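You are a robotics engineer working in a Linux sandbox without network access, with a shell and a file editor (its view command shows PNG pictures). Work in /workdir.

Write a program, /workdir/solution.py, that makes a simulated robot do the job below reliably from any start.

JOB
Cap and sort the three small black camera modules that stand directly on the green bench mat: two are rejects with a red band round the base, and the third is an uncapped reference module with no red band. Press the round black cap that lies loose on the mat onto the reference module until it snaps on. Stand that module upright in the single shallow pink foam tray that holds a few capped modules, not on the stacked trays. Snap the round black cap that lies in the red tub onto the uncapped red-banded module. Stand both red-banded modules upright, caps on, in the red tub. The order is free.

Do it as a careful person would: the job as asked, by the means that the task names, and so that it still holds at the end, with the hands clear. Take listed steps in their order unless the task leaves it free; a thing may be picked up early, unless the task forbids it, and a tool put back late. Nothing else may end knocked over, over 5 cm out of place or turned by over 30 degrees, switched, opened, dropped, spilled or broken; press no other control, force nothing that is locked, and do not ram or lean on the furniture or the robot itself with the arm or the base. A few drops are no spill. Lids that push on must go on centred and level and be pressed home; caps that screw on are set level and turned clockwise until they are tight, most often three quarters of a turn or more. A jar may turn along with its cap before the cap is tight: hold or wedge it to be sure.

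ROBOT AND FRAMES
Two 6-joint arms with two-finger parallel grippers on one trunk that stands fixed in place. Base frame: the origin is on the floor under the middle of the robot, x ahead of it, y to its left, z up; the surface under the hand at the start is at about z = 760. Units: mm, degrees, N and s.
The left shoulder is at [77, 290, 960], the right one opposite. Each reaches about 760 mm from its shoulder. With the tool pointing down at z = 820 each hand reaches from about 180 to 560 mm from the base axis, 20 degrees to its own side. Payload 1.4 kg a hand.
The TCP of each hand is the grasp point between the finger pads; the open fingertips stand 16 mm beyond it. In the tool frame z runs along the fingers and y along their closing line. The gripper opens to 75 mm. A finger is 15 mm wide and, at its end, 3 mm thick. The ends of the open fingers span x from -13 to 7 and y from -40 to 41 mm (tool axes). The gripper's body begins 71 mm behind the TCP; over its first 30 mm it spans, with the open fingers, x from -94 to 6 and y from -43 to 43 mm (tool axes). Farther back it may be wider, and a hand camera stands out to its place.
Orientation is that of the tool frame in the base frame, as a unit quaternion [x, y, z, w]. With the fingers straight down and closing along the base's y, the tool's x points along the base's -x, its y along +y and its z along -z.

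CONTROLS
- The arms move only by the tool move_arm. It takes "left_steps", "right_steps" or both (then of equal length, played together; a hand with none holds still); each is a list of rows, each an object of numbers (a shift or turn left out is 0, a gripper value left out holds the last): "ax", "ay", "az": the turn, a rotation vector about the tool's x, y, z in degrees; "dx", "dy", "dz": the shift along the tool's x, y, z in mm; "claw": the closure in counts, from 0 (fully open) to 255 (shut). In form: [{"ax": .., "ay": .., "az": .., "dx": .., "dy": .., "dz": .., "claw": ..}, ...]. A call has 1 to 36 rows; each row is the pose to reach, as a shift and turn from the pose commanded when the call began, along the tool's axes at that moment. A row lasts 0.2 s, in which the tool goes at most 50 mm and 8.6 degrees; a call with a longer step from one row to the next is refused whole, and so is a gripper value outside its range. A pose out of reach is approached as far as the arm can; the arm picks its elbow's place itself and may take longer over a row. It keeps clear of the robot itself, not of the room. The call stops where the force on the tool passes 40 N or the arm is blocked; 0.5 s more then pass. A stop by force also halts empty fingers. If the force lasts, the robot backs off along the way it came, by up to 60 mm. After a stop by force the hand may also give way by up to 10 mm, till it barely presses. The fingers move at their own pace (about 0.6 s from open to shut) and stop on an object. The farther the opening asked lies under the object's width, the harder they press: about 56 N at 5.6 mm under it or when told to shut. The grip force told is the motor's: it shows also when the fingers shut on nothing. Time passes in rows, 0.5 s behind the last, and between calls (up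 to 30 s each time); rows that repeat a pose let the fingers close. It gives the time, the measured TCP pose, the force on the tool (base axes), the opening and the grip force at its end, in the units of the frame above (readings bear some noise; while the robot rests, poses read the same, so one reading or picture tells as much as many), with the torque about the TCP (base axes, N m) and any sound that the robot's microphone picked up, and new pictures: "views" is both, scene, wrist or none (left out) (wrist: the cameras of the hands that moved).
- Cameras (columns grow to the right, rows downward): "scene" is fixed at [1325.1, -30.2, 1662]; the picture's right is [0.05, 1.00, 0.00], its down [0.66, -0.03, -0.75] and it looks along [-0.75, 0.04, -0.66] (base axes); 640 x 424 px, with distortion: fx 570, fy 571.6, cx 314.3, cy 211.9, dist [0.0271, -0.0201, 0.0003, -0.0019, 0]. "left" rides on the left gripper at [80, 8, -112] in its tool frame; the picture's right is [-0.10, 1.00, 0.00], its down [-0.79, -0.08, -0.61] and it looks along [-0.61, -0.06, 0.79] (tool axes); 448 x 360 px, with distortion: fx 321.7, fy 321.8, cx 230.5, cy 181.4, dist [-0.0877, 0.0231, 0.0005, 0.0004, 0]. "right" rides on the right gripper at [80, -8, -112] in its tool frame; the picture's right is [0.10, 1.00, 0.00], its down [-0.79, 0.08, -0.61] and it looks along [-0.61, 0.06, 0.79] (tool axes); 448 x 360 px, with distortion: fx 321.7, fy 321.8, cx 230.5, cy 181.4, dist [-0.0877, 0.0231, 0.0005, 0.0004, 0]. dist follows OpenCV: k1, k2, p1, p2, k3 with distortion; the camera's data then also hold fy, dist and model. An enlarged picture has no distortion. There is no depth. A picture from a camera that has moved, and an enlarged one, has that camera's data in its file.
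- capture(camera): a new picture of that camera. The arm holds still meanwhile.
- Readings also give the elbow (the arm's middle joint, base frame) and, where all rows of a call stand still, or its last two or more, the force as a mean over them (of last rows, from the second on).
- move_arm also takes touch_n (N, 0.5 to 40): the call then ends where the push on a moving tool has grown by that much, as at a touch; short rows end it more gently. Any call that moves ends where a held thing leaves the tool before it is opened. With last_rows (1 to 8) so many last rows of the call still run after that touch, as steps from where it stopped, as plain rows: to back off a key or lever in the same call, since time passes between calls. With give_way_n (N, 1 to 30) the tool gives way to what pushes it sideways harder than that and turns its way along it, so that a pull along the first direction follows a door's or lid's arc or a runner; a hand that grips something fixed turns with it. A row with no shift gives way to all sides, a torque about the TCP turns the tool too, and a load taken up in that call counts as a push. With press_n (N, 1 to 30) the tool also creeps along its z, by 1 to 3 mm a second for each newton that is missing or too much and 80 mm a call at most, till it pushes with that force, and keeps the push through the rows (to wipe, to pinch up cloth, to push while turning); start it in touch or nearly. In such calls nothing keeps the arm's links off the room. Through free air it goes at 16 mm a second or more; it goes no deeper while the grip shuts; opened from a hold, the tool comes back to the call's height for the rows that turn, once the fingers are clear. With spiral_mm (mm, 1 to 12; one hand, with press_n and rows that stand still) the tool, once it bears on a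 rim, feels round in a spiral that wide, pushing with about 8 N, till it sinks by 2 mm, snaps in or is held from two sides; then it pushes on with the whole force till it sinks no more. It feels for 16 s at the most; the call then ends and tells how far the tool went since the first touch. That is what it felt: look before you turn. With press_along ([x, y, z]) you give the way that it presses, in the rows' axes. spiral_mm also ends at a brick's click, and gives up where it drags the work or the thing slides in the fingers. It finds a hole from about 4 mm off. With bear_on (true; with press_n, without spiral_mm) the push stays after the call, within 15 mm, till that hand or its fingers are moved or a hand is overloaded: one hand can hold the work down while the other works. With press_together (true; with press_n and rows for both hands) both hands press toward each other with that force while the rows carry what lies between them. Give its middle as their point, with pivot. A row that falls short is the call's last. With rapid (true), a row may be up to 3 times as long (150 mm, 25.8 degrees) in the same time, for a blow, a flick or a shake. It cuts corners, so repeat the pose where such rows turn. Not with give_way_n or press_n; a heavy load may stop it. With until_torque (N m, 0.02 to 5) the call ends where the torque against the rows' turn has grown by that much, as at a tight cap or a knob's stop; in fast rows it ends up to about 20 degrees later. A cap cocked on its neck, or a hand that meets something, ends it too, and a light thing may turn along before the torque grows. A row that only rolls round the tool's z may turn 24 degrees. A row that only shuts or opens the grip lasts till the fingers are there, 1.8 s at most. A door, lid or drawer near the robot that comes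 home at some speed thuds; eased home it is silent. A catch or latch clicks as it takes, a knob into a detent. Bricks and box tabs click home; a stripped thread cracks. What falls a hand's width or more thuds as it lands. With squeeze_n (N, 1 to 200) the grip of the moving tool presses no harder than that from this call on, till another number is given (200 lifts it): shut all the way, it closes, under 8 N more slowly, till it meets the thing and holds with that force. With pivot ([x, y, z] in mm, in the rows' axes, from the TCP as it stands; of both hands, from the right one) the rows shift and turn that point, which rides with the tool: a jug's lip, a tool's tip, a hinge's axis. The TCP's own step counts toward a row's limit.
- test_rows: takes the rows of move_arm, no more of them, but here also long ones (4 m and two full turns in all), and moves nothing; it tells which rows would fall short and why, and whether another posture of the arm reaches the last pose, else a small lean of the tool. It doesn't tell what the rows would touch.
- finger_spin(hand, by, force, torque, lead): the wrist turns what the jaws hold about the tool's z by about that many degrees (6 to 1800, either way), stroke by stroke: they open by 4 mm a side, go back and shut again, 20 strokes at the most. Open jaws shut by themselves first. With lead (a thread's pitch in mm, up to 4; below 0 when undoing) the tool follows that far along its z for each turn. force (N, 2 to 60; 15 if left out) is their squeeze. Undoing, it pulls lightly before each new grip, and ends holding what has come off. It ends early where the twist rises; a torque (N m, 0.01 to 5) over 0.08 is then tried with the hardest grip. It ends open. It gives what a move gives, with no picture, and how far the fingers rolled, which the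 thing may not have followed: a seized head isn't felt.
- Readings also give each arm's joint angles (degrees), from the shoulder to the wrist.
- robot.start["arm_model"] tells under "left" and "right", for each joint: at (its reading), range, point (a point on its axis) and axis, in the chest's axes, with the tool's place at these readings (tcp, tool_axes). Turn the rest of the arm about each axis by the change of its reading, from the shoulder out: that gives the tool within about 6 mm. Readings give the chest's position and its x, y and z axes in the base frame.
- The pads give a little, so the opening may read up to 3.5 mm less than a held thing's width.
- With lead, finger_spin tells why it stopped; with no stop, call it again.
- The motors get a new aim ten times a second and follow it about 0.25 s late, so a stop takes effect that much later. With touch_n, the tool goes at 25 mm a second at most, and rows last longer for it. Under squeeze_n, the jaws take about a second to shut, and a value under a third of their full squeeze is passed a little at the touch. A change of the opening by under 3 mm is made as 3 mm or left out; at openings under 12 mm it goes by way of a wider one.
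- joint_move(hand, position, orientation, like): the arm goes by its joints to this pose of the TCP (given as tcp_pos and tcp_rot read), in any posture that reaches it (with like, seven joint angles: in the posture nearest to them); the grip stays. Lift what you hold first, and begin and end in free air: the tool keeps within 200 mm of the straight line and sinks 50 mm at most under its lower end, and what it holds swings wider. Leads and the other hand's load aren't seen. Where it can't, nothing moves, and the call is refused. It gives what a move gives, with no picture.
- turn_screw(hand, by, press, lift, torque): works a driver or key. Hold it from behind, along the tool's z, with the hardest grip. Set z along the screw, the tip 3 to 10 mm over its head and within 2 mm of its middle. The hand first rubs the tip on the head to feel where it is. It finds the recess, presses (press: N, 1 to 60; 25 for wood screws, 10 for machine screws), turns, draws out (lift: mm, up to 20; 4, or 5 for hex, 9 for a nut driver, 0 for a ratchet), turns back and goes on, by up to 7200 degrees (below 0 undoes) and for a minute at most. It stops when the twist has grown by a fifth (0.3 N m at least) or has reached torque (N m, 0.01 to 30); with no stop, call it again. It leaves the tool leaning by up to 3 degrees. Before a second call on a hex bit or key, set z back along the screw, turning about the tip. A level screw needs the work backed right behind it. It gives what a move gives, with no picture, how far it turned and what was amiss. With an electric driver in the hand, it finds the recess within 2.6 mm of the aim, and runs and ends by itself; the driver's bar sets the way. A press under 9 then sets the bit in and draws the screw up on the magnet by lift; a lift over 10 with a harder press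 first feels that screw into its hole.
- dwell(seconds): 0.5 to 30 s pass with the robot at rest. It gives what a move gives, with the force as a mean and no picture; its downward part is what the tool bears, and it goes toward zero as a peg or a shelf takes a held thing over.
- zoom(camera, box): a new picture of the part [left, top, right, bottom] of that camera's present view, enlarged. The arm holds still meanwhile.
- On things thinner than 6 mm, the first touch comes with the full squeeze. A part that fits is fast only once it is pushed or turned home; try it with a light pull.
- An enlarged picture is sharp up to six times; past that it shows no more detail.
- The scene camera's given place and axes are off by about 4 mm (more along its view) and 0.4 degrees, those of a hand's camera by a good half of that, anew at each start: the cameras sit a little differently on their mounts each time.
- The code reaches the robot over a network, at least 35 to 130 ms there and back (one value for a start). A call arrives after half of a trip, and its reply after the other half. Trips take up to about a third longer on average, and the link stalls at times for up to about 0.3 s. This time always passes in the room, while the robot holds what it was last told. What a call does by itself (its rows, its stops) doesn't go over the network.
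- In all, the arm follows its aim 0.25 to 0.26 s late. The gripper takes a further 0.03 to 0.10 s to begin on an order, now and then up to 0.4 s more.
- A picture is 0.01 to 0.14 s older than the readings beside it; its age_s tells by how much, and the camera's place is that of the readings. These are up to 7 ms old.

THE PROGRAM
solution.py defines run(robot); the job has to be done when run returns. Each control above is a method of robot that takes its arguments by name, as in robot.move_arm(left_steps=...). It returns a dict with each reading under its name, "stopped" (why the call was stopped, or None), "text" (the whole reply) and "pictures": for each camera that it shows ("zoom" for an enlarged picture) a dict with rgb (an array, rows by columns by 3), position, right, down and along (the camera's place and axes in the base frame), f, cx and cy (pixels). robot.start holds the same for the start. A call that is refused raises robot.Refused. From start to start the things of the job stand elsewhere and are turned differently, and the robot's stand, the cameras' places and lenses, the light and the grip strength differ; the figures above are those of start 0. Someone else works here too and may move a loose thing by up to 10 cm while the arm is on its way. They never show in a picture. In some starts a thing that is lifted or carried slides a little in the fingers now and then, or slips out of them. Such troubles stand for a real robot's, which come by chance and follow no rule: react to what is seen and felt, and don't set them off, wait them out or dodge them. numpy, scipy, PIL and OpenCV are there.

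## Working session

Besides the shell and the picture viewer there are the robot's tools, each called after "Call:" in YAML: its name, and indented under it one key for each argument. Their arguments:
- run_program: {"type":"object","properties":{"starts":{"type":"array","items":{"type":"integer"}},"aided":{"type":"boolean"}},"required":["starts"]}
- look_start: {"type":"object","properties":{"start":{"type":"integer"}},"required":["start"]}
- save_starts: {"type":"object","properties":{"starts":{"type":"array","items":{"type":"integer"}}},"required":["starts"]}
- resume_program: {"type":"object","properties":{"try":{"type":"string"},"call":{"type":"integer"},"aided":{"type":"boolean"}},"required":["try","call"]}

Start 0 reads:
time_s: 0.0
left_tcp_pos: [305.7, 130.7, 951.6]
left_tcp_rot: [0.003, 1.0, -0.003, -0.001]
left_wrist_force: [0.0, 0.0, 0.1]
left_ft_torque: [0.02, -0.01, -0.02]
left_width: 75.0
left_finger_force: 0.1
left_joint angles: [30.2, 14.1, 0.0, 95.2, 70.6, 89.7, 29.9]
left_elbow: [133.1, 257.8, 1216.1]
right_tcp_pos: [359.7, -164.1, 952.1]
right_tcp_rot: [0.001, 1.0, 0.004, 0.003]
right_wrist_force: [-0.8, -0.4, -0.2]
right_ft_torque: [0.01, 0.01, 0.04]
right_width: 75.0
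right_finger_force: 0.0
right_joint angles: [21.5, 21.3, 0.0, 85.5, 72.8, 89.7, 21.6]
right_elbow: [168.0, -258.1, 1206.2]
chest position: [0.0, -0.1, 960.0]
chest axes: [[1.0, -0.0002, 0.0], [0.0002, 1.0, 0.0], [0.0, 0.0, 1.0]]
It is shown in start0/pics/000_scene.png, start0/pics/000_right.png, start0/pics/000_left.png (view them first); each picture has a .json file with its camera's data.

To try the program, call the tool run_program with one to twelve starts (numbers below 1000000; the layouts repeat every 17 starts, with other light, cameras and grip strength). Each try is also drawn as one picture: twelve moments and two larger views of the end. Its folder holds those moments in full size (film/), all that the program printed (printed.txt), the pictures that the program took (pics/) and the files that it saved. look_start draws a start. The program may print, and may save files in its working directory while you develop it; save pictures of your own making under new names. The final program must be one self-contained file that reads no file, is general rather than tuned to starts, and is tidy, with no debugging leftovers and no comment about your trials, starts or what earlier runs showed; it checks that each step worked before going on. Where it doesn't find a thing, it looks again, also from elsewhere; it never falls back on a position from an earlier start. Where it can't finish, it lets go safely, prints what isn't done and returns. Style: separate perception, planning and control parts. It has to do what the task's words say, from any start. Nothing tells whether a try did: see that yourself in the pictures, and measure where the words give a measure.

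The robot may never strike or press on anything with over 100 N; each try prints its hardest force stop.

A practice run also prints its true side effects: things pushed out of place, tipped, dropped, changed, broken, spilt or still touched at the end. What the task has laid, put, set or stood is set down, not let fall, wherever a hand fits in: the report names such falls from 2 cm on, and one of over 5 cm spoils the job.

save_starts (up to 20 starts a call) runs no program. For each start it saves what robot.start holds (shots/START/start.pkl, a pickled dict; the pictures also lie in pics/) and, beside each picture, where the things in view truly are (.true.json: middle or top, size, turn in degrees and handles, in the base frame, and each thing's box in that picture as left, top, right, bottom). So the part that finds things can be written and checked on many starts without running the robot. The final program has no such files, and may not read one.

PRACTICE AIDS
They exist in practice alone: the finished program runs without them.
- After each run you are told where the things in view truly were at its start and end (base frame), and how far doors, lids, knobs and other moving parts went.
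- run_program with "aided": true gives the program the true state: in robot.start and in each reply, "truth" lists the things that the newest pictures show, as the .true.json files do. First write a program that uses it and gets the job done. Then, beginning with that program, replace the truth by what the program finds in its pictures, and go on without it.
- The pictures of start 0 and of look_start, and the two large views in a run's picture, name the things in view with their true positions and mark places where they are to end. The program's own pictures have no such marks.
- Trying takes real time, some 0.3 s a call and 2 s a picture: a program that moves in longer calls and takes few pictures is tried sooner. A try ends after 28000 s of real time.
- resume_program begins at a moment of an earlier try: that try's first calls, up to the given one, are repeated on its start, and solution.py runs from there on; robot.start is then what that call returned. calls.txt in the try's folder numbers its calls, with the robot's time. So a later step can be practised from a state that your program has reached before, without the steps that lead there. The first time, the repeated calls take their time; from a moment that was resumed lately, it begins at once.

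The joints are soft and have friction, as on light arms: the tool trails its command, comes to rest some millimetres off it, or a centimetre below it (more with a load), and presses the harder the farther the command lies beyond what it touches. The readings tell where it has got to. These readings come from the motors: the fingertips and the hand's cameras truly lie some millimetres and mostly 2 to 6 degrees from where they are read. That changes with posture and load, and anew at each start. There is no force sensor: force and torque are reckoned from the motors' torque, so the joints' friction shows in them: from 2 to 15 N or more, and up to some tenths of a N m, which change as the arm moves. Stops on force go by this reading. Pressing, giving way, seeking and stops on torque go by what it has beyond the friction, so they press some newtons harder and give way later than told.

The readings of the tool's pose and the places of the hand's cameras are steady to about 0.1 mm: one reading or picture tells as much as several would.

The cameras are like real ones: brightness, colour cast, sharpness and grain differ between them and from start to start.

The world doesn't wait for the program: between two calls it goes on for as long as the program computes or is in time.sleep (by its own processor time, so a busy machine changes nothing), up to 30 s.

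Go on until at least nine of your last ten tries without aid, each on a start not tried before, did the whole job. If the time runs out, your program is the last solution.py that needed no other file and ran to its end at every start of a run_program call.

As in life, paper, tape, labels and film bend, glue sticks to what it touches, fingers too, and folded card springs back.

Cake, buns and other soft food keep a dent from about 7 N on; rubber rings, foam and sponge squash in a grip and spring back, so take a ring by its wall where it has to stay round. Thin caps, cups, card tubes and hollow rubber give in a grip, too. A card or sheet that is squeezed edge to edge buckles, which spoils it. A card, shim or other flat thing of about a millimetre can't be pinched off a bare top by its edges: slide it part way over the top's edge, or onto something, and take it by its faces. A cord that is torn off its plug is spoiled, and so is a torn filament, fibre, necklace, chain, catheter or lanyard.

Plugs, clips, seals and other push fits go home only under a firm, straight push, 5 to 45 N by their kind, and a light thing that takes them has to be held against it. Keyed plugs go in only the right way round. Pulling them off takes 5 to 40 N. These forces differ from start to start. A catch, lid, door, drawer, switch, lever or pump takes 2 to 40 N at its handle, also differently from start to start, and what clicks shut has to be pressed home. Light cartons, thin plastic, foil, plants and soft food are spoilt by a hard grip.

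```bash
cd /workdir; ls -laR . | head -50; cat start0/pics/*.json; nproc; python3 -c "import cv2, scipy, numpy, sys; print(cv2.__version__, scipy.__version__, numpy.__version__, sys.version)"; pip list 2>/dev/null
```

```text
.:
total 16
drwxr-xr-x  4 agent agent 4096 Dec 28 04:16 .
drwxr-xr-x 22 root  root  4096 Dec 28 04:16 ..
drwxr-xr-x  2 agent agent 4096 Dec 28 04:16 pics
drwxr-xr-x  3 agent agent 4096 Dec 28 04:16 start0

./pics:
total 8
drwxr-xr-x 2 agent agent 4096 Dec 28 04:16 .
drwxr-xr-x 4 agent agent 4096 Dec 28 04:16 ..

./start0:
total 12
drwxr-xr-x 3 agent agent 4096 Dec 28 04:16 .
drwxr-xr-x 4 agent agent 4096 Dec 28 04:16 ..
drwxr-xr-x 2 agent agent 4096 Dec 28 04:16 pics

./start0/pics:
total 872
drwxr-xr-x 2 agent agent   4096 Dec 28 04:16 .
drwxr-xr-x 3 agent agent   4096 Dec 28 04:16 ..
-rw-r--r-- 1 agent agent    276 Jan  1  1970 000_left.json
-rw-r--r-- 1 agent agent 205978 Jan  1  1970 000_left.png
-rw-r--r-- 1 agent agent    274 Jan  1  1970 000_right.json
-rw-r--r-- 1 agent agent 225101 Jan  1  1970 000_right.png
-rw-r--r-- 1 agent agent    274 Jan  1  1970 000_scene.json
-rw-r--r-- 1 agent agent 437386 Jan  1  1970 000_scene.png
{"position": [226.7, 140.5, 1063.5], "right": [0.1015, 0.9948, -0.0066], "down": [0.7874, -0.0763, 0.6117], "along": [0.6079, -0.0673, -0.7911], "f": 321.7, "cx": 230.5, "cy": 181.4, "fy": 321.8, "dist": [-0.0877, 0.0231, 0.0005, 0.0004, 0], "model": "radial", "age_s": 0.051}{"position": [279.7, -172.3, 1064.2], "right": [-0.0962, 0.9953, 0.0067], "down": [0.784, 0.0716, 0.6166], "along": [0.6132, 0.0645, -0.7873], "f": 321.7, "cx": 230.5, "cy": 181.4, "fy": 321.8, "dist": [-0.0877, 0.0231, 0.0005, 0.0004, 0], "model": "radial", "age_s": 0.052}{"position": [1325.1, -30.2, 1662.0], "right": [0.0472, 0.9989, 0.0], "down":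 [0.6627, -0.0313, -0.7482], "along": [-0.7474, 0.0353, -0.6635], "f": 570.0, "cx": 314.3, "cy": 211.9, "fy": 571.6, "dist": [0.0271, -0.0201, 0.0003, -0.0019, 0], "model": "radial", "age_s": 0.07}2
4.12.0 1.16.1 2.3.5 3.13.15 (main, Aug  5 2026, 12:25:43) [GCC 15.3.0]
```

View /workdir/start0/pics/000_scene.png

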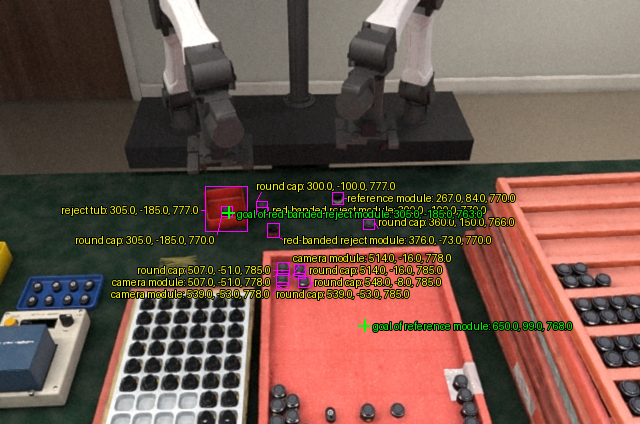

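View /workdir/start0/pics/000_right.png

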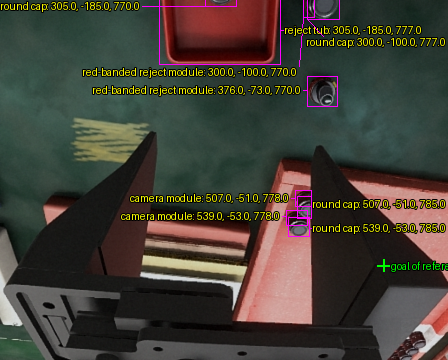

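View /workdir/start0/pics/000_left.png

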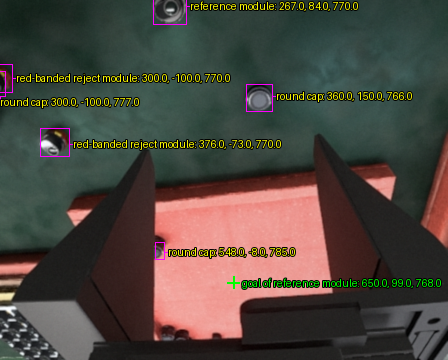

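Call:
save_starts:
  starts: [0,1,2,3,4,5,6,7,8,9,10,11,12,13,14,15,16]

```text
shots/0: start.pkl, pics/000_scene.true.json, pics/000_right.true.json, pics/000_left.true.json
shots/1: start.pkl, pics/000_scene.true.json, pics/000_right.true.json, pics/000_left.true.json
shots/2: start.pkl, pics/000_scene.true.json, pics/000_right.true.json, pics/000_left.true.json
shots/3: start.pkl, pics/000_scene.true.json, pics/000_right.true.json, pics/000_left.true.json
shots/4: start.pkl, pics/000_scene.true.json, pics/000_right.true.json, pics/000_left.true.json
shots/5: start.pkl, pics/000_scene.true.json, pics/000_right.true.json, pics/000_left.true.json
shots/6: start.pkl, pics/000_scene.true.json, pics/000_right.true.json, pics/000_left.true.json
shots/7: start.pkl, pics/000_scene.true.json, pics/000_right.true.json, pics/000_left.true.json
shots/8: start.pkl, pics/000_scene.true.json, pics/000_right.true.json, pics/000_left.true.json
shots/9: start.pkl, pics/000_scene.true.json, pics/000_right.true.json, pics/000_left.true.json
shots/10: start.pkl, pics/000_scene.true.json, pics/000_right.true.json, pics/000_left.true.json
shots/11: start.pkl, pics/000_scene.true.json, pics/000_right.true.json, pics/000_left.true.json
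shots/12: start.pkl, pics/000_scene.true.json, pics/000_right.true.json, pics/000_left.true.json
shots/13: start.pkl, pics/000_scene.true.json, pics/000_right.true.json, pics/000_left.true.json
shots/14: start.pkl, pics/000_scene.true.json, pics/000_right.true.json, pics/000_left.true.json
shots/15: start.pkl, pics/000_scene.true.json, pics/000_right.true.json, pics/000_left.true.json
shots/16: start.pkl, pics/000_scene.true.json, pics/000_right.true.json, pics/000_left.true.json
```

Call:
look_start:
  start: 1

```text
time_s: 0.0
left_tcp_pos: [317.3, 100.2, 952.0]
left_tcp_rot: [0.002, 1.0, -0.004, -0.001]
left_wrist_force: [-0.3, -0.8, 0.3]
left_ft_torque: [0.0, -0.03, -0.03]
left_width: 75.0
left_finger_force: 0.0
left_joint angles: [33.4, 19.8, 0.0, 87.7, 72.4, 89.6, 33.2]
left_elbow: [150.9, 240.1, 1207.8]
right_tcp_pos: [306.5, -127.4, 951.4]
right_tcp_rot: [-0.002, 1.0, 0.003, -0.003]
right_wrist_force: [-0.1, 0.2, -0.2]
right_ft_torque: [0.0, 0.01, 0.0]
right_width: 75.0
right_finger_force: 0.1
right_joint angles: [30.5, 14.8, 0.0, 94.4, 70.9, 89.6, 30.4]
right_elbow: [134.9, -255.8, 1215.1]
chest position: [-0.1, -0.0, 959.8]
chest axes: [[1.0, -0.0002, 0.0], [0.0002, 1.0, 0.0], [0.0, 0.0, 1.0]]
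pictures: runs/002_start1/pics/000_scene.png, runs/002_start1/pics/000_right.png, runs/002_start1/pics/000_left.png
```

```bash
cd /workdir; ls -R shots/0; cat shots/0/pics/000_scene.true.json; echo; python3 -c "
import pickle
s=pickle.load(open('shots/0/start.pkl','rb'))
for k,v in s.items():
    if k=='pictures':
        for c,p in v.items(): print(c,{a:(b.shape if a=='rgb' else b) for a,b in p.items()})
    else: print(k,repr(v))
"
```

```text
shots/0:
pics
start.pkl

shots/0/pics:
000_left.json
000_left.png
000_left.true.json
000_right.json
000_right.png
000_right.true.json
000_scene.json
000_scene.png
000_scene.true.json
{"time_s": 0.0, "things": [{"name": "reference module", "centre": [267.0, 84.0, 770.0], "size": [25.0, 25.0, 20.0], "yaw": 11.0, "tilt": 0, "foot_top_z": [760.0, 780.0], "box": [332, 192, 343, 204]}, {"name": "foam work tray", "top": [650.0, 99.0, 768.0], "size": [260.0, 200.0], "yaw": -90.0}, {"name": "red-banded reject module", "centre": [376.0, -73.0, 770.0], "size": [25.0, 25.0, 20.0], "yaw": -65.0, "tilt": 0, "foot_top_z": [760.0, 780.0], "box": [267, 223, 279, 237]}, {"name": "reject tub", "top": [305.0, -185.0, 763.0], "size": [78.0, 98.0], "yaw": -81.0}, {"name": "red-banded reject module", "centre": [300.0, -100.0, 770.0], "size": [25.0, 25.0, 20.0], "yaw": -90.0, "tilt": 0, "foot_top_z": [760.0, 780.0], "box": [256, 207, 268, 214]}, {"name": "round cap", "centre": [305.0, -185.0, 770.0], "size": [24.0, 24.0, 11.0], "yaw": -81.0, "tilt": 0, "foot_top_z": [764.0, 775.0], "box": [221, 206, 232, 216]}, {"name": "reject tub", "centre": [305.0, -185.0, 777.0], "size": [90.0, 110.0, 35.0], "yaw": -81.0, "tilt": 0, "foot_top_z": [760.0, 795.0], "box": [205, 186, 247, 231]}, {"name": "round cap", "centre": [360.0, 150.0, 766.0], "size": [24.0, 24.0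, 11.0], "yaw": -90.0, "tilt": 0, "foot_top_z": [760.0, 771.0], "box": [363, 219, 374, 229]}, {"name": "round cap", "centre": [300.0, -100.0, 777.0], "size": [24.0, 24.0, 11.0], "yaw": -90.0, "tilt": 0, "foot_top_z": [771.0, 782.0], "box": [256, 201, 267, 211]}, {"name": "round cap", "centre": [507.0, -51.0, 785.0], "size": [24.0, 24.0, 11.0], "yaw": 80.0, "tilt": 0, "foot_top_z": [779.0, 790.0], "box": [277, 262, 289, 273]}, {"name": "camera module", "centre": [507.0, -51.0, 778.0], "size": [25.0, 25.0, 20.0], "yaw": 80.0, "tilt": 0, "foot_top_z": [768.0, 788.0], "box": [277, 270, 289, 275]}, {"name": "round cap", "centre": [539.0, -53.0, 785.0], "size": [24.0, 24.0, 11.0], "yaw": -140.0, "tilt": 0, "foot_top_z": [779.0, 790.0], "box": [276, 273, 288, 285]}, {"name": "round cap", "centre": [514.0, -16.0, 785.0], "size": [24.0, 24.0, 11.0], "yaw": -150.0, "tilt": 0, "foot_top_z": [779.0, 790.0], "box": [294, 264, 305, 275]}, {"name": "camera module", "centre": [539.0, -53.0, 778.0], "size": [25.0, 25.0, 20.0], "yaw": -140.0, "tilt": 0, "foot_top_z": [768.0, 788.0], "box": [276, 282, 288, 288]}, {"name": "camera module", "centre": [514.0, -16.0, 778.0], "size": [25.0, 25.0, 20.0], "yaw": -150.0, "tilt": 0, "foot_top_z": [768.0, 788.0], "box": [293, 273, 305, 278]}, {"name": "round cap", "centre": [548.0, -8.0, 785.0], "size": [24.0, 24.0, 11.0], "yaw": -145.0, "tilt": 0, "foot_top_z": [779.0, 790.0], "box": [298, 276, 310, 287]}]}
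stopped None
text 'time_s: 0.0\nleft_tcp_pos: [305.7, 130.7, 951.6]\nleft_tcp_rot: [0.003, 1.0, -0.003, -0.001]\nleft_wrist_force: [0.0, 0.0, 0.1]\nleft_ft_torque: [0.02, -0.01, -0.02]\nleft_width: 75.0\nleft_finger_force: 0.1\nleft_joint angles: [30.2, 14.1, 0.0, 95.2, 70.6, 89.7, 29.9]\nleft_elbow: [133.1, 257.8, 1216.1]\nright_tcp_pos: [359.7, -164.1, 952.1]\nright_tcp_rot: [0.001, 1.0, 0.004, 0.003]\nright_wrist_force: [-0.8, -0.4, -0.2]\nright_ft_torque: [0.01, 0.01, 0.04]\nright_width: 75.0\nright_finger_force: 0.0\nright_joint angles: [21.5, 21.3, 0.0, 85.5, 72.8, 89.7, 21.6]\nright_elbow: [168.0, -258.1, 1206.2]\nchest position: [0.0, -0.1, 960.0]\nchest axes: [[1.0, -0.0002, 0.0], [0.0002, 1.0, 0.0], [0.0, 0.0, 1.0]]'
time_s 0.0
left_tcp_pos [305.7, 130.7, 951.6]
left_tcp_rot [0.003, 1.0, -0.003, -0.001]
left_wrist_force [0.0, 0.0, 0.1]
left_ft_torque [0.02, -0.01, -0.02]
left_width 75.0
left_finger_force 0.1
left_joint angles [30.2, 14.1, 0.0, 95.2, 70.6, 89.7, 29.9]
left_elbow [133.1, 257.8, 1216.1]
right_tcp_pos [359.7, -164.1, 952.1]
right_tcp_rot [0.001, 1.0, 0.004, 0.003]
right_wrist_force [-0.8, -0.4, -0.2]
right_ft_torque [0.01, 0.01, 0.04]
right_width 75.0
right_finger_force 0.0
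right_joint angles [21.5, 21.3, 0.0, 85.5, 72.8, 89.7, 21.6]
right_elbow [168.0, -258.1, 1206.2]
chest position [0.0, -0.1, 960.0]
chest axes [[1.0, -0.0002, 0.0], [0.0002, 1.0, 0.0], [0.0, 0.0, 1.0]]
scene {'position': array([1325.1,  -30.2, 1662. ]), 'right': array([0.0472, 0.9989, 0.    ]), 'down': array([ 0.6627, -0.0313, -0.7482]), 'along': array([-0.7474,  0.0353, -0.6635]), 'f': 570.0, 'cx': 314.3, 'cy': 211.9, 'fy': 571.6, 'dist': array([ 0.0271, -0.0201,  0.0003, -0.0019,  0.    ]), 'model': 'radial', 'age_s': 0.07, 'rgb': (424, 640, 3)}
right {'position': array([ 279.7, -172.3, 1064.2]), 'right': array([-0.0962,  0.9953,  0.0067]), 'down': array([0.784 , 0.0716, 0.6166]), 'along': array([ 0.6132,  0.0645, -0.7873]), 'f': 321.7, 'cx': 230.5, 'cy': 181.4, 'fy': 321.8, 'dist': array([-0.0877,  0.0231,  0.0005,  0.0004,  0.    ]), 'model': 'radial', 'age_s': 0.052, 'rgb': (360, 448, 3)}
left {'position': array([ 226.7,  140.5, 1063.5]), 'right': array([ 0.1015,  0.9948, -0.0066]), 'down': array([ 0.7874, -0.0763,  0.6117]), 'along': array([ 0.6079, -0.0673, -0.7911]), 'f': 321.7, 'cx': 230.5, 'cy': 181.4, 'fy': 321.8, 'dist': array([-0.0877,  0.0231,  0.0005,  0.0004,  0.    ]), 'model': 'radial', 'age_s': 0.051, 'rgb': (360, 448, 3)}
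arm_model {'left': {'at': [30.16, 14.06, 0.0, 95.23, 70.63, 89.69, 29.88], 'range': [[-148.0, 173.0], [-88.0, 118.0], [0.0, 0.0], [2.0, 175.0], [-88.0, 88.0], [2.0, 178.0], [-118.0, 118.0]], 'point': [[60.0, 300.0, -40.9], [77.3, 289.9, 0.0], [77.3, 289.9, 0.0], [132.7, 257.7, 256.1], [349.8, 131.6, 231.8], [384.1, 111.7, 157.9], [349.9, 131.4, 122.5]], 'axis': [[0.0, 0.0, -1.0], [0.5024, 0.8646, 0.0], [0.0, 0.0, 0.0], [0.5024, 0.8646, 0.0], [0.5024, 0.8646, 0.0], [0.8646, -0.5024, 0.0014], [0.0015, 0.0054, 1.0]], 'slides': [False, False, False, False, False, False, False], 'tcp': [305.7, 130.9, -8.4], 'tool_axes': [[-1.0, 0.0049, 0.0015], [0.0049, 1.0, -0.0054], [-0.0015, -0.0054, -1.0]]}, 'right': {'at': [21.47, 21.34, 0.0, 85.48, 72.75, 89.68, 21.58], 'range': [[-148.0, 173.0], [-88.0, 118.0], [0.0, 0.0], [2.0, 175.0], [-88.0, 88.0], [2.0, 178.0], [-118.0, 118.0]], 'point': [[60.0, -300.0, -40.9], [78.6, -292.7, 0.0], [78.6, -292.7, 0.0], [168.0, -257.5, 245.9], [402.4, -165.3, 232.5], [439.7, -150.7, 158.7], [403.1, -164.9, 123.2]], 'axis': [[0.0, 0.0, 1.0], [-0.3659, 0.9306, 0.0], [0.0, 0.0, 0.0], [-0.3659, 0.9306, 0.0], [-0.3659, 0.9306, 0.0], [-0.9306, -0.3659, -0.0075], [0.0049, 0.008, -1.0]], 'slides': [False, False, False, False, False, False, False], 'tcp': [359.8, -163.7, -8.1], 'tool_axes': [[-1.0, 0.0019, -0.0049], [0.0019, 1.0, 0.008], [0.0049, 0.008, -1.0]]}}
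```

View /workdir/shots/0/pics/000_scene.png

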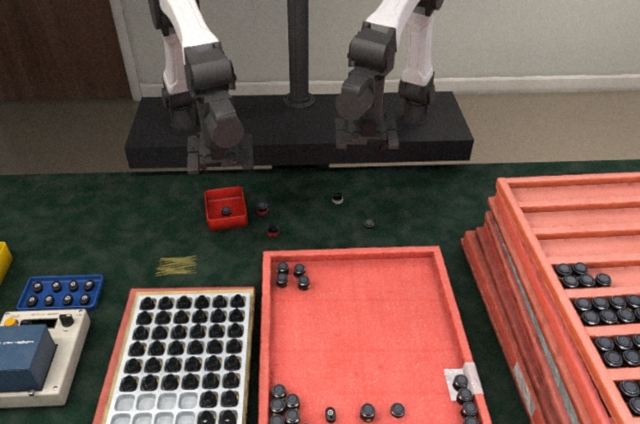

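```bash
cd /workdir; mkdir -p tmp; cat > tools_montage.py <<'E'
import json, cv2, numpy as np
ims=[]
for i in range(17):
    im=cv2.imread(f'shots/{i}/pics/000_scene.png')
    c=im[130:424,130:560].copy()
    cv2.putText(c,str(i),(5,20),0,0.7,(0,255,255),2)
    ims.append(c)
    t=json.load(open(f'shots/{i}/pics/000_scene.true.json'))['things']
    j=json.load(open(f'shots/{i}/pics/000_scene.json'))
    print(i,'cam',j['position'],j['f'])
    for x in t:
        if x['name'] in('camera module',): continue
        p=x.get('centre',x.get('top'))
        if x['name']=='round cap' and p[2]>780: continue
        print('   ',x['name'],p,x['size'],x['yaw'],x.get('tilt'))
ims.append(np.zeros_like(ims[0]))
cv2.imwrite('tmp/m0.png',np.vstack([np.hstack(ims[r*3:r*3+3]) for r in range(3)]))
cv2.imwrite('tmp/m1.png',np.vstack([np.hstack(ims[r*3:r*3+3]) for r in range(3,6)]))
E
python3 tools_montage.py
```

```text
0 cam [1325.1, -30.2, 1662.0] 570.0
    reference module [267.0, 84.0, 770.0] [25.0, 25.0, 20.0] 11.0 0
    foam work tray [650.0, 99.0, 768.0] [260.0, 200.0] -90.0 None
    red-banded reject module [376.0, -73.0, 770.0] [25.0, 25.0, 20.0] -65.0 0
    reject tub [305.0, -185.0, 763.0] [78.0, 98.0] -81.0 None
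    red-banded reject module [300.0, -100.0, 770.0] [25.0, 25.0, 20.0] -90.0 0
    round cap [305.0, -185.0, 770.0] [24.0, 24.0, 11.0] -81.0 0
    reject tub [305.0, -185.0, 777.0] [90.0, 110.0, 35.0] -81.0 0
    round cap [360.0, 150.0, 766.0] [24.0, 24.0, 11.0] -90.0 0
    round cap [300.0, -100.0, 777.0] [24.0, 24.0, 11.0] -90.0 0
1 cam [1129.3, 82.1, 1908.5] 537.5
    reference module [273.0, 91.0, 770.0] [25.0, 25.0, 20.0] -166.0 0
    foam work tray [692.0, 108.0, 768.0] [260.0, 200.0] 93.0 None
    red-banded reject module [379.0, -53.0, 770.0] [25.0, 25.0, 20.0] -48.0 0
    reject tub [385.0, -256.0, 763.0] [78.0, 98.0] -150.0 None
    red-banded reject module [300.0, -100.0, 770.0] [25.0, 25.0, 20.0] -90.0 0
    round cap [300.0, -100.0, 777.0] [24.0, 24.0, 11.0] -90.0 0
    round cap [360.0, 150.0, 766.0] [24.0, 24.0, 11.0] -90.0 0
    round cap [385.0, -256.0, 770.0] [24.0, 24.0, 11.0] -150.0 0
    reject tub [385.0, -256.0, 777.0] [90.0, 110.0, 35.0] -150.0 0
    oval cover [501.0, 170.0, 773.0] [18.0, 24.0, 10.0] 101.0 0
2 cam [664.0, -524.3, 1566.6] 548.3
    reference module [325.0, -110.0, 770.0] [25.0, 25.0, 20.0] 179.0 0
    foam work tray [641.0, 67.0, 768.0] [260.0, 200.0] -87.0 None
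    red-banded reject module [349.0, -29.0, 770.0] [25.0, 25.0, 20.0] -38.0 0
    reject tub [305.0, -307.0, 763.0] [78.0, 98.0] 95.0 None
    red-banded reject module [300.0, -150.0, 770.0] [25.0, 25.0, 20.0] -90.0 0
    round cap [300.0, -150.0, 777.0] [24.0, 24.0, 11.0] -90.0 0
    round cap [360.0, 100.0, 766.0] [24.0, 24.0, 11.0] -90.0 0
    round cap [305.0, -307.0, 770.0] [24.0, 24.0, 11.0] 95.0 0
    reject tub [305.0, -307.0, 777.0] [90.0, 110.0, 35.0] 95.0 0
3 cam [883.5, -253.7, 1622.4] 398.4
    reference module [283.0, -23.0, 770.0] [25.0, 25.0, 20.0] -170.0 0
    foam work tray [700.0, 49.0, 768.0] [260.0, 200.0] -90.0 None
    red-banded reject module [423.0, -175.0, 770.0] [25.0, 25.0, 20.0] 143.0 0
    reject tub [432.0, -269.0, 763.0] [78.0, 98.0] 85.0 None
    red-banded reject module [350.0, -150.0, 770.0] [25.0, 25.0, 20.0] -90.0 0
    round cap [410.0, 100.0, 766.0] [24.0, 24.0, 11.0] -90.0 0
    round cap [350.0, -150.0, 777.0] [24.0, 24.0, 11.0] -90.0 0
    round cap [432.0, -269.0, 770.0] [24.0, 24.0, 11.0] 85.0 0
    reject tub [432.0, -269.0, 777.0] [90.0, 110.0, 35.0] 85.0 0
4 cam [820.4, -582.8, 1319.6] 570.0
    reference module [239.0, -7.0, 770.0] [25.0, 25.0, 20.0] 80.0 0
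    foam work tray [601.0, 127.0, 768.0] [260.0, 200.0] -92.0 None
    red-banded reject module [316.0, 43.0, 770.0] [25.0, 25.0, 20.0] 163.0 0
    reject tub [339.0, -226.0, 763.0] [78.0, 98.0] 143.0 None
    red-banded reject module [300.0, -100.0, 770.0] [25.0, 25.0, 20.0] -90.0 0
    round cap [300.0, -100.0, 777.0] [24.0, 24.0, 11.0] -90.0 0
    round cap [360.0, 150.0, 766.0] [24.0, 24.0, 11.0] -90.0 0
    round cap [339.0, -226.0, 770.0] [24.0, 24.0, 11.0] 143.0 0
    reject tub [339.0, -226.0, 777.0] [90.0, 110.0, 35.0] 143.0 0
5 cam [1138.1, -219.5, 1344.7] 460.3
    reference module [364.0, 20.0, 770.0] [25.0, 25.0, 20.0] 140.0 0
    foam work tray [694.0, 113.0, 768.0] [260.0, 200.0] -93.0 None
    red-banded reject module [371.0, 88.0, 770.0] [25.0, 25.0, 20.0] 51.0 0
    reject tub [361.0, -204.0, 763.0] [78.0, 98.0] 33.0 None
    red-banded reject module [300.0, -100.0, 770.0] [25.0, 25.0, 20.0] -90.0 0
    round cap [300.0, -100.0, 777.0] [24.0, 24.0, 11.0] -90.0 0
    round cap [360.0, 150.0, 766.0] [24.0, 24.0, 11.0] -90.0 0
    round cap [361.0, -204.0, 770.0] [24.0, 24.0, 11.0] 33.0 0
    reject tub [361.0, -204.0, 777.0] [90.0, 110.0, 35.0] 33.0 0
6 cam [986.3, 156.0, 1486.5] 416.2
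    reference module [326.0, -1.0, 770.0] [25.0, 25.0, 20.0] -1.0 0
    foam work tray [650.0, 99.0, 768.0] [260.0, 200.0] -90.0 None
    red-banded reject module [365.0, 82.0, 770.0] [25.0, 25.0, 20.0] -30.0 0
    reject tub [318.0, -222.0, 763.0] [78.0, 98.0] 96.0 None
    red-banded reject module [300.0, -100.0, 770.0] [25.0, 25.0, 20.0] -90.0 0
    round cap [300.0, -100.0, 777.0] [24.0, 24.0, 11.0] -90.0 0
    round cap [318.0, -222.0, 770.0] [24.0, 24.0, 11.0] 96.0 0
    reject tub [318.0, -222.0, 777.0] [90.0, 110.0, 35.0] 96.0 0
    round cap [360.0, 150.0, 766.0] [24.0, 24.0, 11.0] -90.0 0
7 cam [740.0, 614.3, 1332.5] 527.1
    reference module [320.0, 40.0, 770.0] [25.0, 25.0, 20.0] -160.0 0
    foam work tray [650.0, 99.0, 768.0] [260.0, 200.0] -90.0 None
    red-banded reject module [310.0, -39.0, 770.0] [25.0, 25.0, 20.0] 133.0 0
    reject tub [363.0, -223.0, 763.0] [78.0, 98.0] -68.0 None
    red-banded reject module [300.0, -100.0, 770.0] [25.0, 25.0, 20.0] -90.0 0
    round cap [300.0, -100.0, 777.0] [24.0, 24.0, 11.0] -90.0 0
    round cap [360.0, 150.0, 766.0] [24.0, 24.0, 11.0] -90.0 0
    round cap [363.0, -223.0, 770.0] [24.0, 24.0, 11.0] -68.0 0
    reject tub [363.0, -223.0, 777.0] [90.0, 110.0, 35.0] -68.0 0
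8 cam [1472.4, -287.7, 1529.7] 570.0
    reference module [364.0, 91.0, 770.0] [25.0, 25.0, 20.0] 176.0 0
    foam work tray [700.0, 99.0, 768.0] [260.0, 200.0] -90.0 None
    red-banded reject module [377.0, -44.0, 770.0] [25.0, 25.0, 20.0] 177.0 0
    reject tub [416.0, -287.0, 763.0] [78.0, 98.0] 59.0 None
    red-banded reject module [350.0, -100.0, 770.0] [25.0, 25.0, 20.0] -90.0 0
    round cap [350.0, -100.0, 777.0] [24.0, 24.0, 11.0] -90.0 0
    round cap [416.0, -287.0, 770.0] [24.0, 24.0, 11.0] 59.0 0
    reject tub [416.0, -287.0, 777.0] [90.0, 110.0, 35.0] 59.0 0
9 cam [1115.7, -218.7, 1384.9] 461.1
    reference module [378.0, 150.0, 770.0] [25.0, 25.0, 20.0] 46.0 0
    foam work tray [650.0, 49.0, 768.0] [260.0, 200.0] -90.0 None
    red-banded reject module [277.0, -36.0, 770.0] [25.0, 25.0, 20.0] 33.0 0
    reject tub [297.0, -245.0, 763.0] [78.0, 98.0] 122.0 None
    red-banded reject module [300.0, -150.0, 770.0] [25.0, 25.0, 20.0] -90.0 0
    round cap [300.0, -150.0, 777.0] [24.0, 24.0, 11.0] -90.0 0
    round cap [297.0, -245.0, 770.0] [24.0, 24.0, 11.0] 122.0 0
    reject tub [297.0, -245.0, 777.0] [90.0, 110.0, 35.0] 122.0 0
    round cap [360.0, 100.0, 766.0] [24.0, 24.0, 11.0] -90.0 0
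10 cam [739.0, -397.6, 1615.5] 499.1
    reference module [244.0, -1.0, 770.0] [25.0, 25.0, 20.0] -77.0 0
    foam work tray [665.0, 129.0, 768.0] [260.0, 200.0] -92.0 None
    red-banded reject module [346.0, -32.0, 770.0] [25.0, 25.0, 20.0] 139.0 0
    reject tub [356.0, -242.0, 763.0] [78.0, 98.0] -122.0 None
    red-banded reject module [300.0, -100.0, 770.0] [25.0, 25.0, 20.0] -90.0 0
    round cap [300.0, -100.0, 777.0] [24.0, 24.0, 11.0] -90.0 0
    round cap [360.0, 150.0, 766.0] [24.0, 24.0, 11.0] -90.0 0
    round cap [356.0, -242.0, 770.0] [24.0, 24.0, 11.0] -122.0 0
    reject tub [356.0, -242.0, 777.0] [90.0, 110.0, 35.0] -122.0 0
11 cam [1033.8, -24.5, 1469.3] 399.6
    reference module [257.0, 50.0, 770.0] [25.0, 25.0, 20.0] -102.0 0
    foam work tray [650.0, 99.0, 768.0] [260.0, 200.0] -90.0 None
    red-banded reject module [231.0, -75.0, 770.0] [25.0, 25.0, 20.0] 120.0 0
    reject tub [295.0, -250.0, 763.0] [78.0, 98.0] -81.0 None
    red-banded reject module [300.0, -100.0, 770.0] [25.0, 25.0, 20.0] -90.0 0
    round cap [300.0, -100.0, 777.0] [24.0, 24.0, 11.0] -90.0 0
    round cap [295.0, -250.0, 770.0] [24.0, 24.0, 11.0] -81.0 0
    reject tub [295.0, -250.0, 777.0] [90.0, 110.0, 35.0] -81.0 0
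    round cap [360.0, 150.0, 766.0] [24.0, 24.0, 11.0] -90.0 0
12 cam [1072.0, 175.7, 1385.0] 434.7
    reference module [327.0, 98.0, 770.0] [25.0, 25.0, 20.0] -118.0 0
    foam work tray [650.0, 149.0, 768.0] [260.0, 200.0] -90.0 None
    red-banded reject module [381.0, -25.0, 770.0] [25.0, 25.0, 20.0] -28.0 0
    reject tub [306.0, -191.0, 763.0] [78.0, 98.0] -152.0 None
    red-banded reject module [300.0, -50.0, 770.0] [25.0, 25.0, 20.0] -90.0 0
    round cap [300.0, -50.0, 777.0] [24.0, 24.0, 11.0] -90.0 0
    round cap [360.0, 200.0, 766.0] [24.0, 24.0, 11.0] -90.0 0
    round cap [306.0, -191.0, 770.0] [24.0, 24.0, 11.0] -152.0 0
    reject tub [306.0, -191.0, 777.0] [90.0, 110.0, 35.0] -152.0 0
13 cam [1075.8, -105.1, 1428.7] 424.0
    reference module [268.0, 86.0, 770.0] [25.0, 25.0, 20.0] 85.0 0
    foam work tray [650.0, 99.0, 768.0] [260.0, 200.0] -90.0 None
    red-banded reject module [305.0, -150.0, 770.0] [25.0, 25.0, 20.0] -179.0 0
    reject tub [324.0, -256.0, 763.0] [78.0, 98.0] 4.0 None
    red-banded reject module [300.0, -100.0, 770.0] [25.0, 25.0, 20.0] -90.0 0
    round cap [324.0, -256.0, 770.0] [24.0, 24.0, 11.0] 4.0 0
    reject tub [324.0, -256.0, 777.0] [90.0, 110.0, 35.0] 4.0 0
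    round cap [360.0, 150.0, 766.0] [24.0, 24.0, 11.0] -90.0 0
    round cap [300.0, -100.0, 777.0] [24.0, 24.0, 11.0] -90.0 0
14 cam [1069.6, 218.1, 1354.3] 455.3
    reference module [277.0, 150.0, 770.0] [25.0, 25.0, 20.0] -53.0 0
    foam work tray [650.0, 99.0, 768.0] [260.0, 200.0] -90.0 None
    red-banded reject module [239.0, -73.0, 770.0] [25.0, 25.0, 20.0] 16.0 0
    reject tub [386.0, -232.0, 763.0] [78.0, 98.0] -28.0 None
    red-banded reject module [300.0, -100.0, 770.0] [25.0, 25.0, 20.0] -90.0 0
    round cap [300.0, -100.0, 777.0] [24.0, 24.0, 11.0] -90.0 0
    round cap [360.0, 150.0, 766.0] [24.0, 24.0, 11.0] -90.0 0
    round cap [386.0, -232.0, 770.0] [24.0, 24.0, 11.0] -28.0 0
    reject tub [386.0, -232.0, 777.0] [90.0, 110.0, 35.0] -28.0 0
15 cam [746.3, -345.4, 1628.9] 512.6
    reference module [257.0, 122.0, 770.0] [25.0, 25.0, 20.0] 173.0 0
    foam work tray [689.0, 176.0, 768.0] [260.0, 200.0] 91.0 None
    red-banded reject module [374.0, 153.0, 770.0] [25.0, 25.0, 20.0] 2.0 0
    reject tub [279.0, -191.0, 763.0] [78.0, 98.0] -130.0 None
    red-banded reject module [300.0, -50.0, 770.0] [25.0, 25.0, 20.0] -90.0 0
    round cap [300.0, -50.0, 777.0] [24.0, 24.0, 11.0] -90.0 0
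    round cap [360.0, 200.0, 766.0] [24.0, 24.0, 11.0] -90.0 0
    round cap [279.0, -191.0, 770.0] [24.0, 24.0, 11.0] -130.0 0
    reject tub [279.0, -191.0, 777.0] [90.0, 110.0, 35.0] -130.0 0
    oval cover [498.0, 243.0, 773.0] [18.0, 24.0, 10.0] 99.0 0
16 cam [924.6, 394.4, 1431.7] 512.1
    reference module [372.0, -44.0, 770.0] [25.0, 25.0, 20.0] 26.0 0
    foam work tray [650.0, 99.0, 768.0] [260.0, 200.0] -90.0 None
    red-banded reject module [261.0, 60.0, 770.0] [25.0, 25.0, 20.0] -158.0 0
    reject tub [382.0, -217.0, 763.0] [78.0, 98.0] 92.0 None
    red-banded reject module [300.0, -100.0, 770.0] [25.0, 25.0, 20.0] -90.0 0
    round cap [360.0, 150.0, 766.0] [24.0, 24.0, 11.0] -90.0 0
    round cap [300.0, -100.0, 777.0] [24.0, 24.0, 11.0] -90.0 0
    round cap [382.0, -217.0, 770.0] [24.0, 24.0, 11.0] 92.0 0
    reject tub [382.0, -217.0, 777.0] [90.0, 110.0, 35.0] 92.0 0
```

View /workdir/tmp/m0.png

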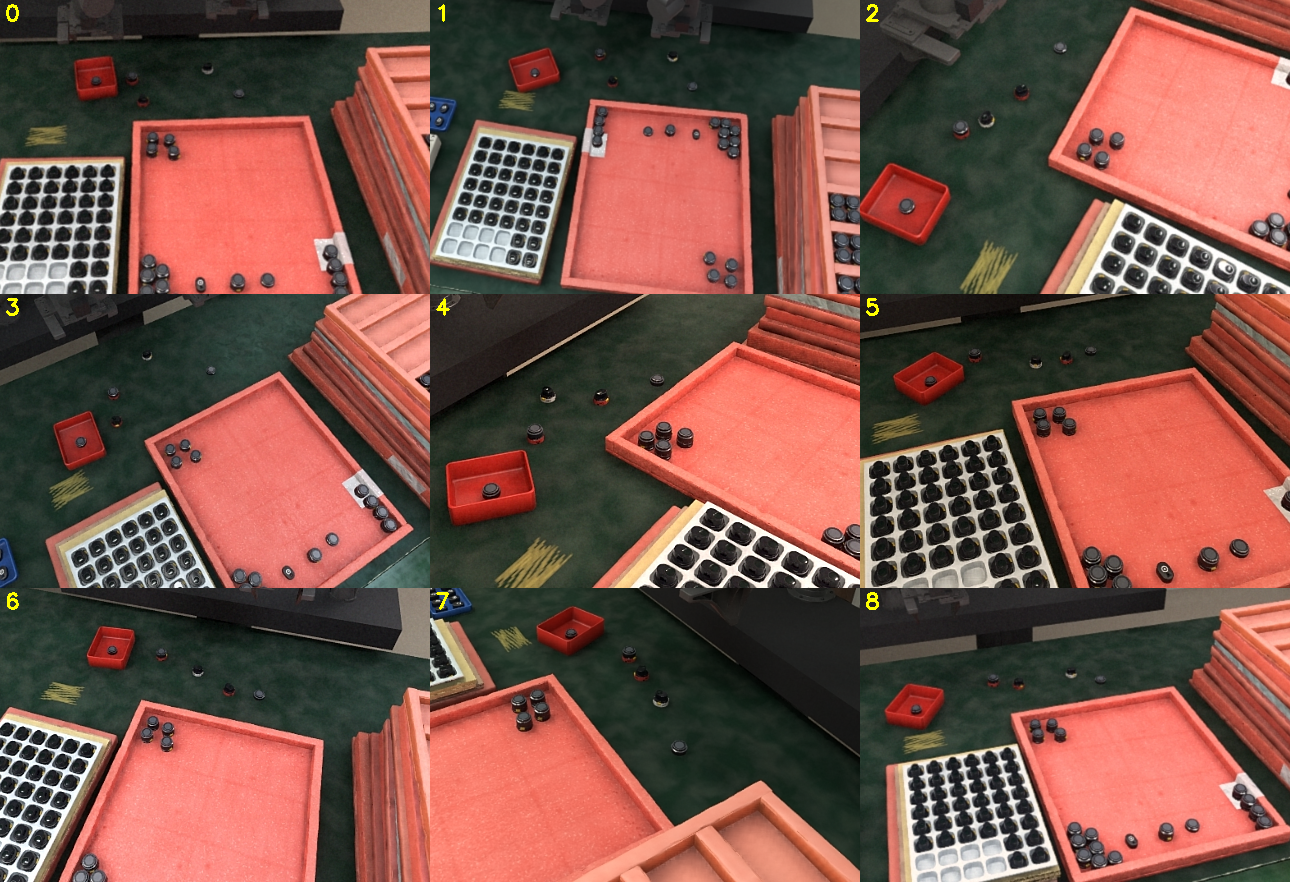

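View /workdir/tmp/m1.png

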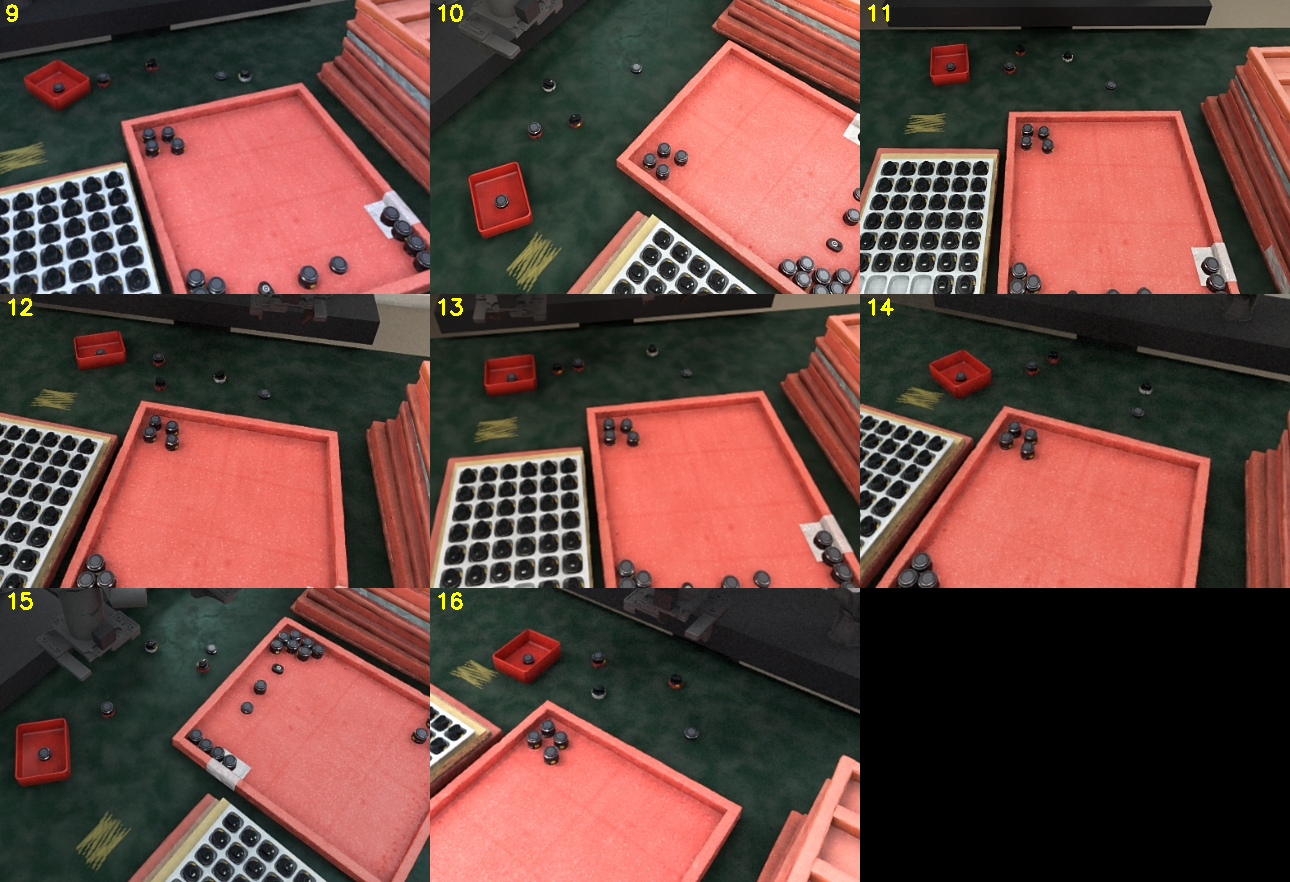

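```bash
cd /workdir; cat > lib0.py <<'E'
import numpy as np, cv2, pickle, math
from scipy.spatial.transform import Rotation as Rot
def R_of(q): return Rot.from_quat(q).as_matrix()
DOWN=np.diag([-1.,1,-1])
def Rdown(yaw=0,pitch=0):
    return Rot.from_euler('z',yaw,degrees=True).as_matrix()@Rot.from_euler('y',pitch,degrees=True).as_matrix()@DOWN
def project(p,P):
    d=np.atleast_2d(P)-p['position']
    x=d@p['right']/(d@p['along']); y=d@p['down']/(d@p['along'])
    if 'dist' in p:
        k1,k2,p1,p2,k3=p['dist']; r2=x*x+y*y; g=1+k1*r2+k2*r2*r2+k3*r2**3
        x,y=x*g+2*p1*x*y+p2*(r2+2*x*x), y*g+p1*(r2+2*y*y)+2*p2*x*y
    return np.c_[x*p['f']+p['cx'],y*p.get('fy',p['f'])+p['cy']]
LOG=[]
class A:
    def __init__(s,robot,side):
        s.r=robot; s.side=side; s.up(robot.start); s.cp=s.p.copy(); s.cR=s.R.copy()
    def up(s,o):
        s.o=o; s.p=np.array(o[s.side+'_tcp_pos']); s.R=R_of(o[s.side+'_tcp_rot'])
    def go(s,p,R=None,claw=None,step=30,hold=0,**kw):
        R=s.cR if R is None else R
        d=s.cR.T@(np.array(p,float)-s.cp); rv=Rot.from_matrix(s.cR.T@R).as_rotvec(degrees=True)
        n=int(max(1,math.ceil(np.linalg.norm(d)/step),math.ceil(np.linalg.norm(rv)/7)))
        rows=[]
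        for i in list(range(1,n+1))+[n]*hold:
            t=i/n; r=dict(zip(('dx','dy','dz','ax','ay','az'),map(float,np.r_[d*t,rv*t])))
            if claw is not None: r['claw']=claw
            rows.append(r)
        o=s.r.move_arm(**{s.side+'_steps':rows},**kw); s.up(o); s.cp=np.array(p,float); s.cR=R
        print(s.side,'cmd',np.round(s.cp,1),'err',np.round(s.p-s.cp,1),'rot err',np.round(Rot.from_matrix(s.R@s.cR.T).as_rotvec(degrees=True),2),'F',o[s.side+'_wrist_force'],'w',o[s.side+'_width'],o['stopped'])
        LOG.append(o)
        return o
E
cat lib0.py > solution.py; cat >> solution.py <<'E'
def run(robot):
    s=robot.start
    print(s.keys())
    T=s['truth']
    print(type(T), T if not isinstance(T,list) else T[:2])
    things=T if isinstance(T,list) else T['scene']
    sc=s['pictures']['scene'] if 'pictures' in s else s['scene']
    for P in ([267,84,770],[376,-73,770],[300,-100,770],[360,150,766],[305,-185,770]):
        u,v=project(sc,P)[0]
        o=robot.zoom(camera='scene',box=[int(u-40),int(v-27),int(u+40),int(v+27)]); LOG.append(o)
    print(o['text']); print(o.keys()); print({k:(v.shape if k=='rgb' else v) for k,v in o['pictures']['zoom'].items()})
    L=A(robot,'left'); Rr=A(robot,'right')
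    o=L.go([290,84,850],Rdown(),views='both'); print(o['text'])
    o=L.go([267,84,815],Rdown(),views='wrist')
    u,v=project(o['pictures']['left'],[267,84,770])[0]
    LOG.append(robot.zoom(camera='left',box=[int(u-60),int(v-50),int(u+60),int(v+50)]))
    o=L.go([267,84,850],Rdown())
    o=L.go([360,150,850],Rdown())
    o=L.go([360,150,810],Rdown(),views='wrist')
    u,v=project(o['pictures']['left'],[360,150,766])[0]
    LOG.append(robot.zoom(camera='left',box=[int(u-60),int(v-50),int(u+60),int(v+50)]))
    o=L.go([360,150,850],Rdown(),claw=170,hold=3,views='both')
    o=L.go([360,150,850],Rdown(),claw=255,hold=3,views='both')
    o=Rr.go([376,-73,900],Rdown())
    o=Rr.go([376,-73,815],Rdown(),views='wrist')
    u,v=project(o['pictures']['right'],[376,-73,770])[0]
    LOG.append(robot.zoom(camera='right',box=[int(u-60),int(v-50),int(u+60),int(v+50)]))
    o=Rr.go([376,-73,850],Rdown())
    o=Rr.go([305,-185,850],Rdown(),views='both')
    pickle.dump(LOG,open('log.pkl','wb'))
E
```

```text
(no output)
```

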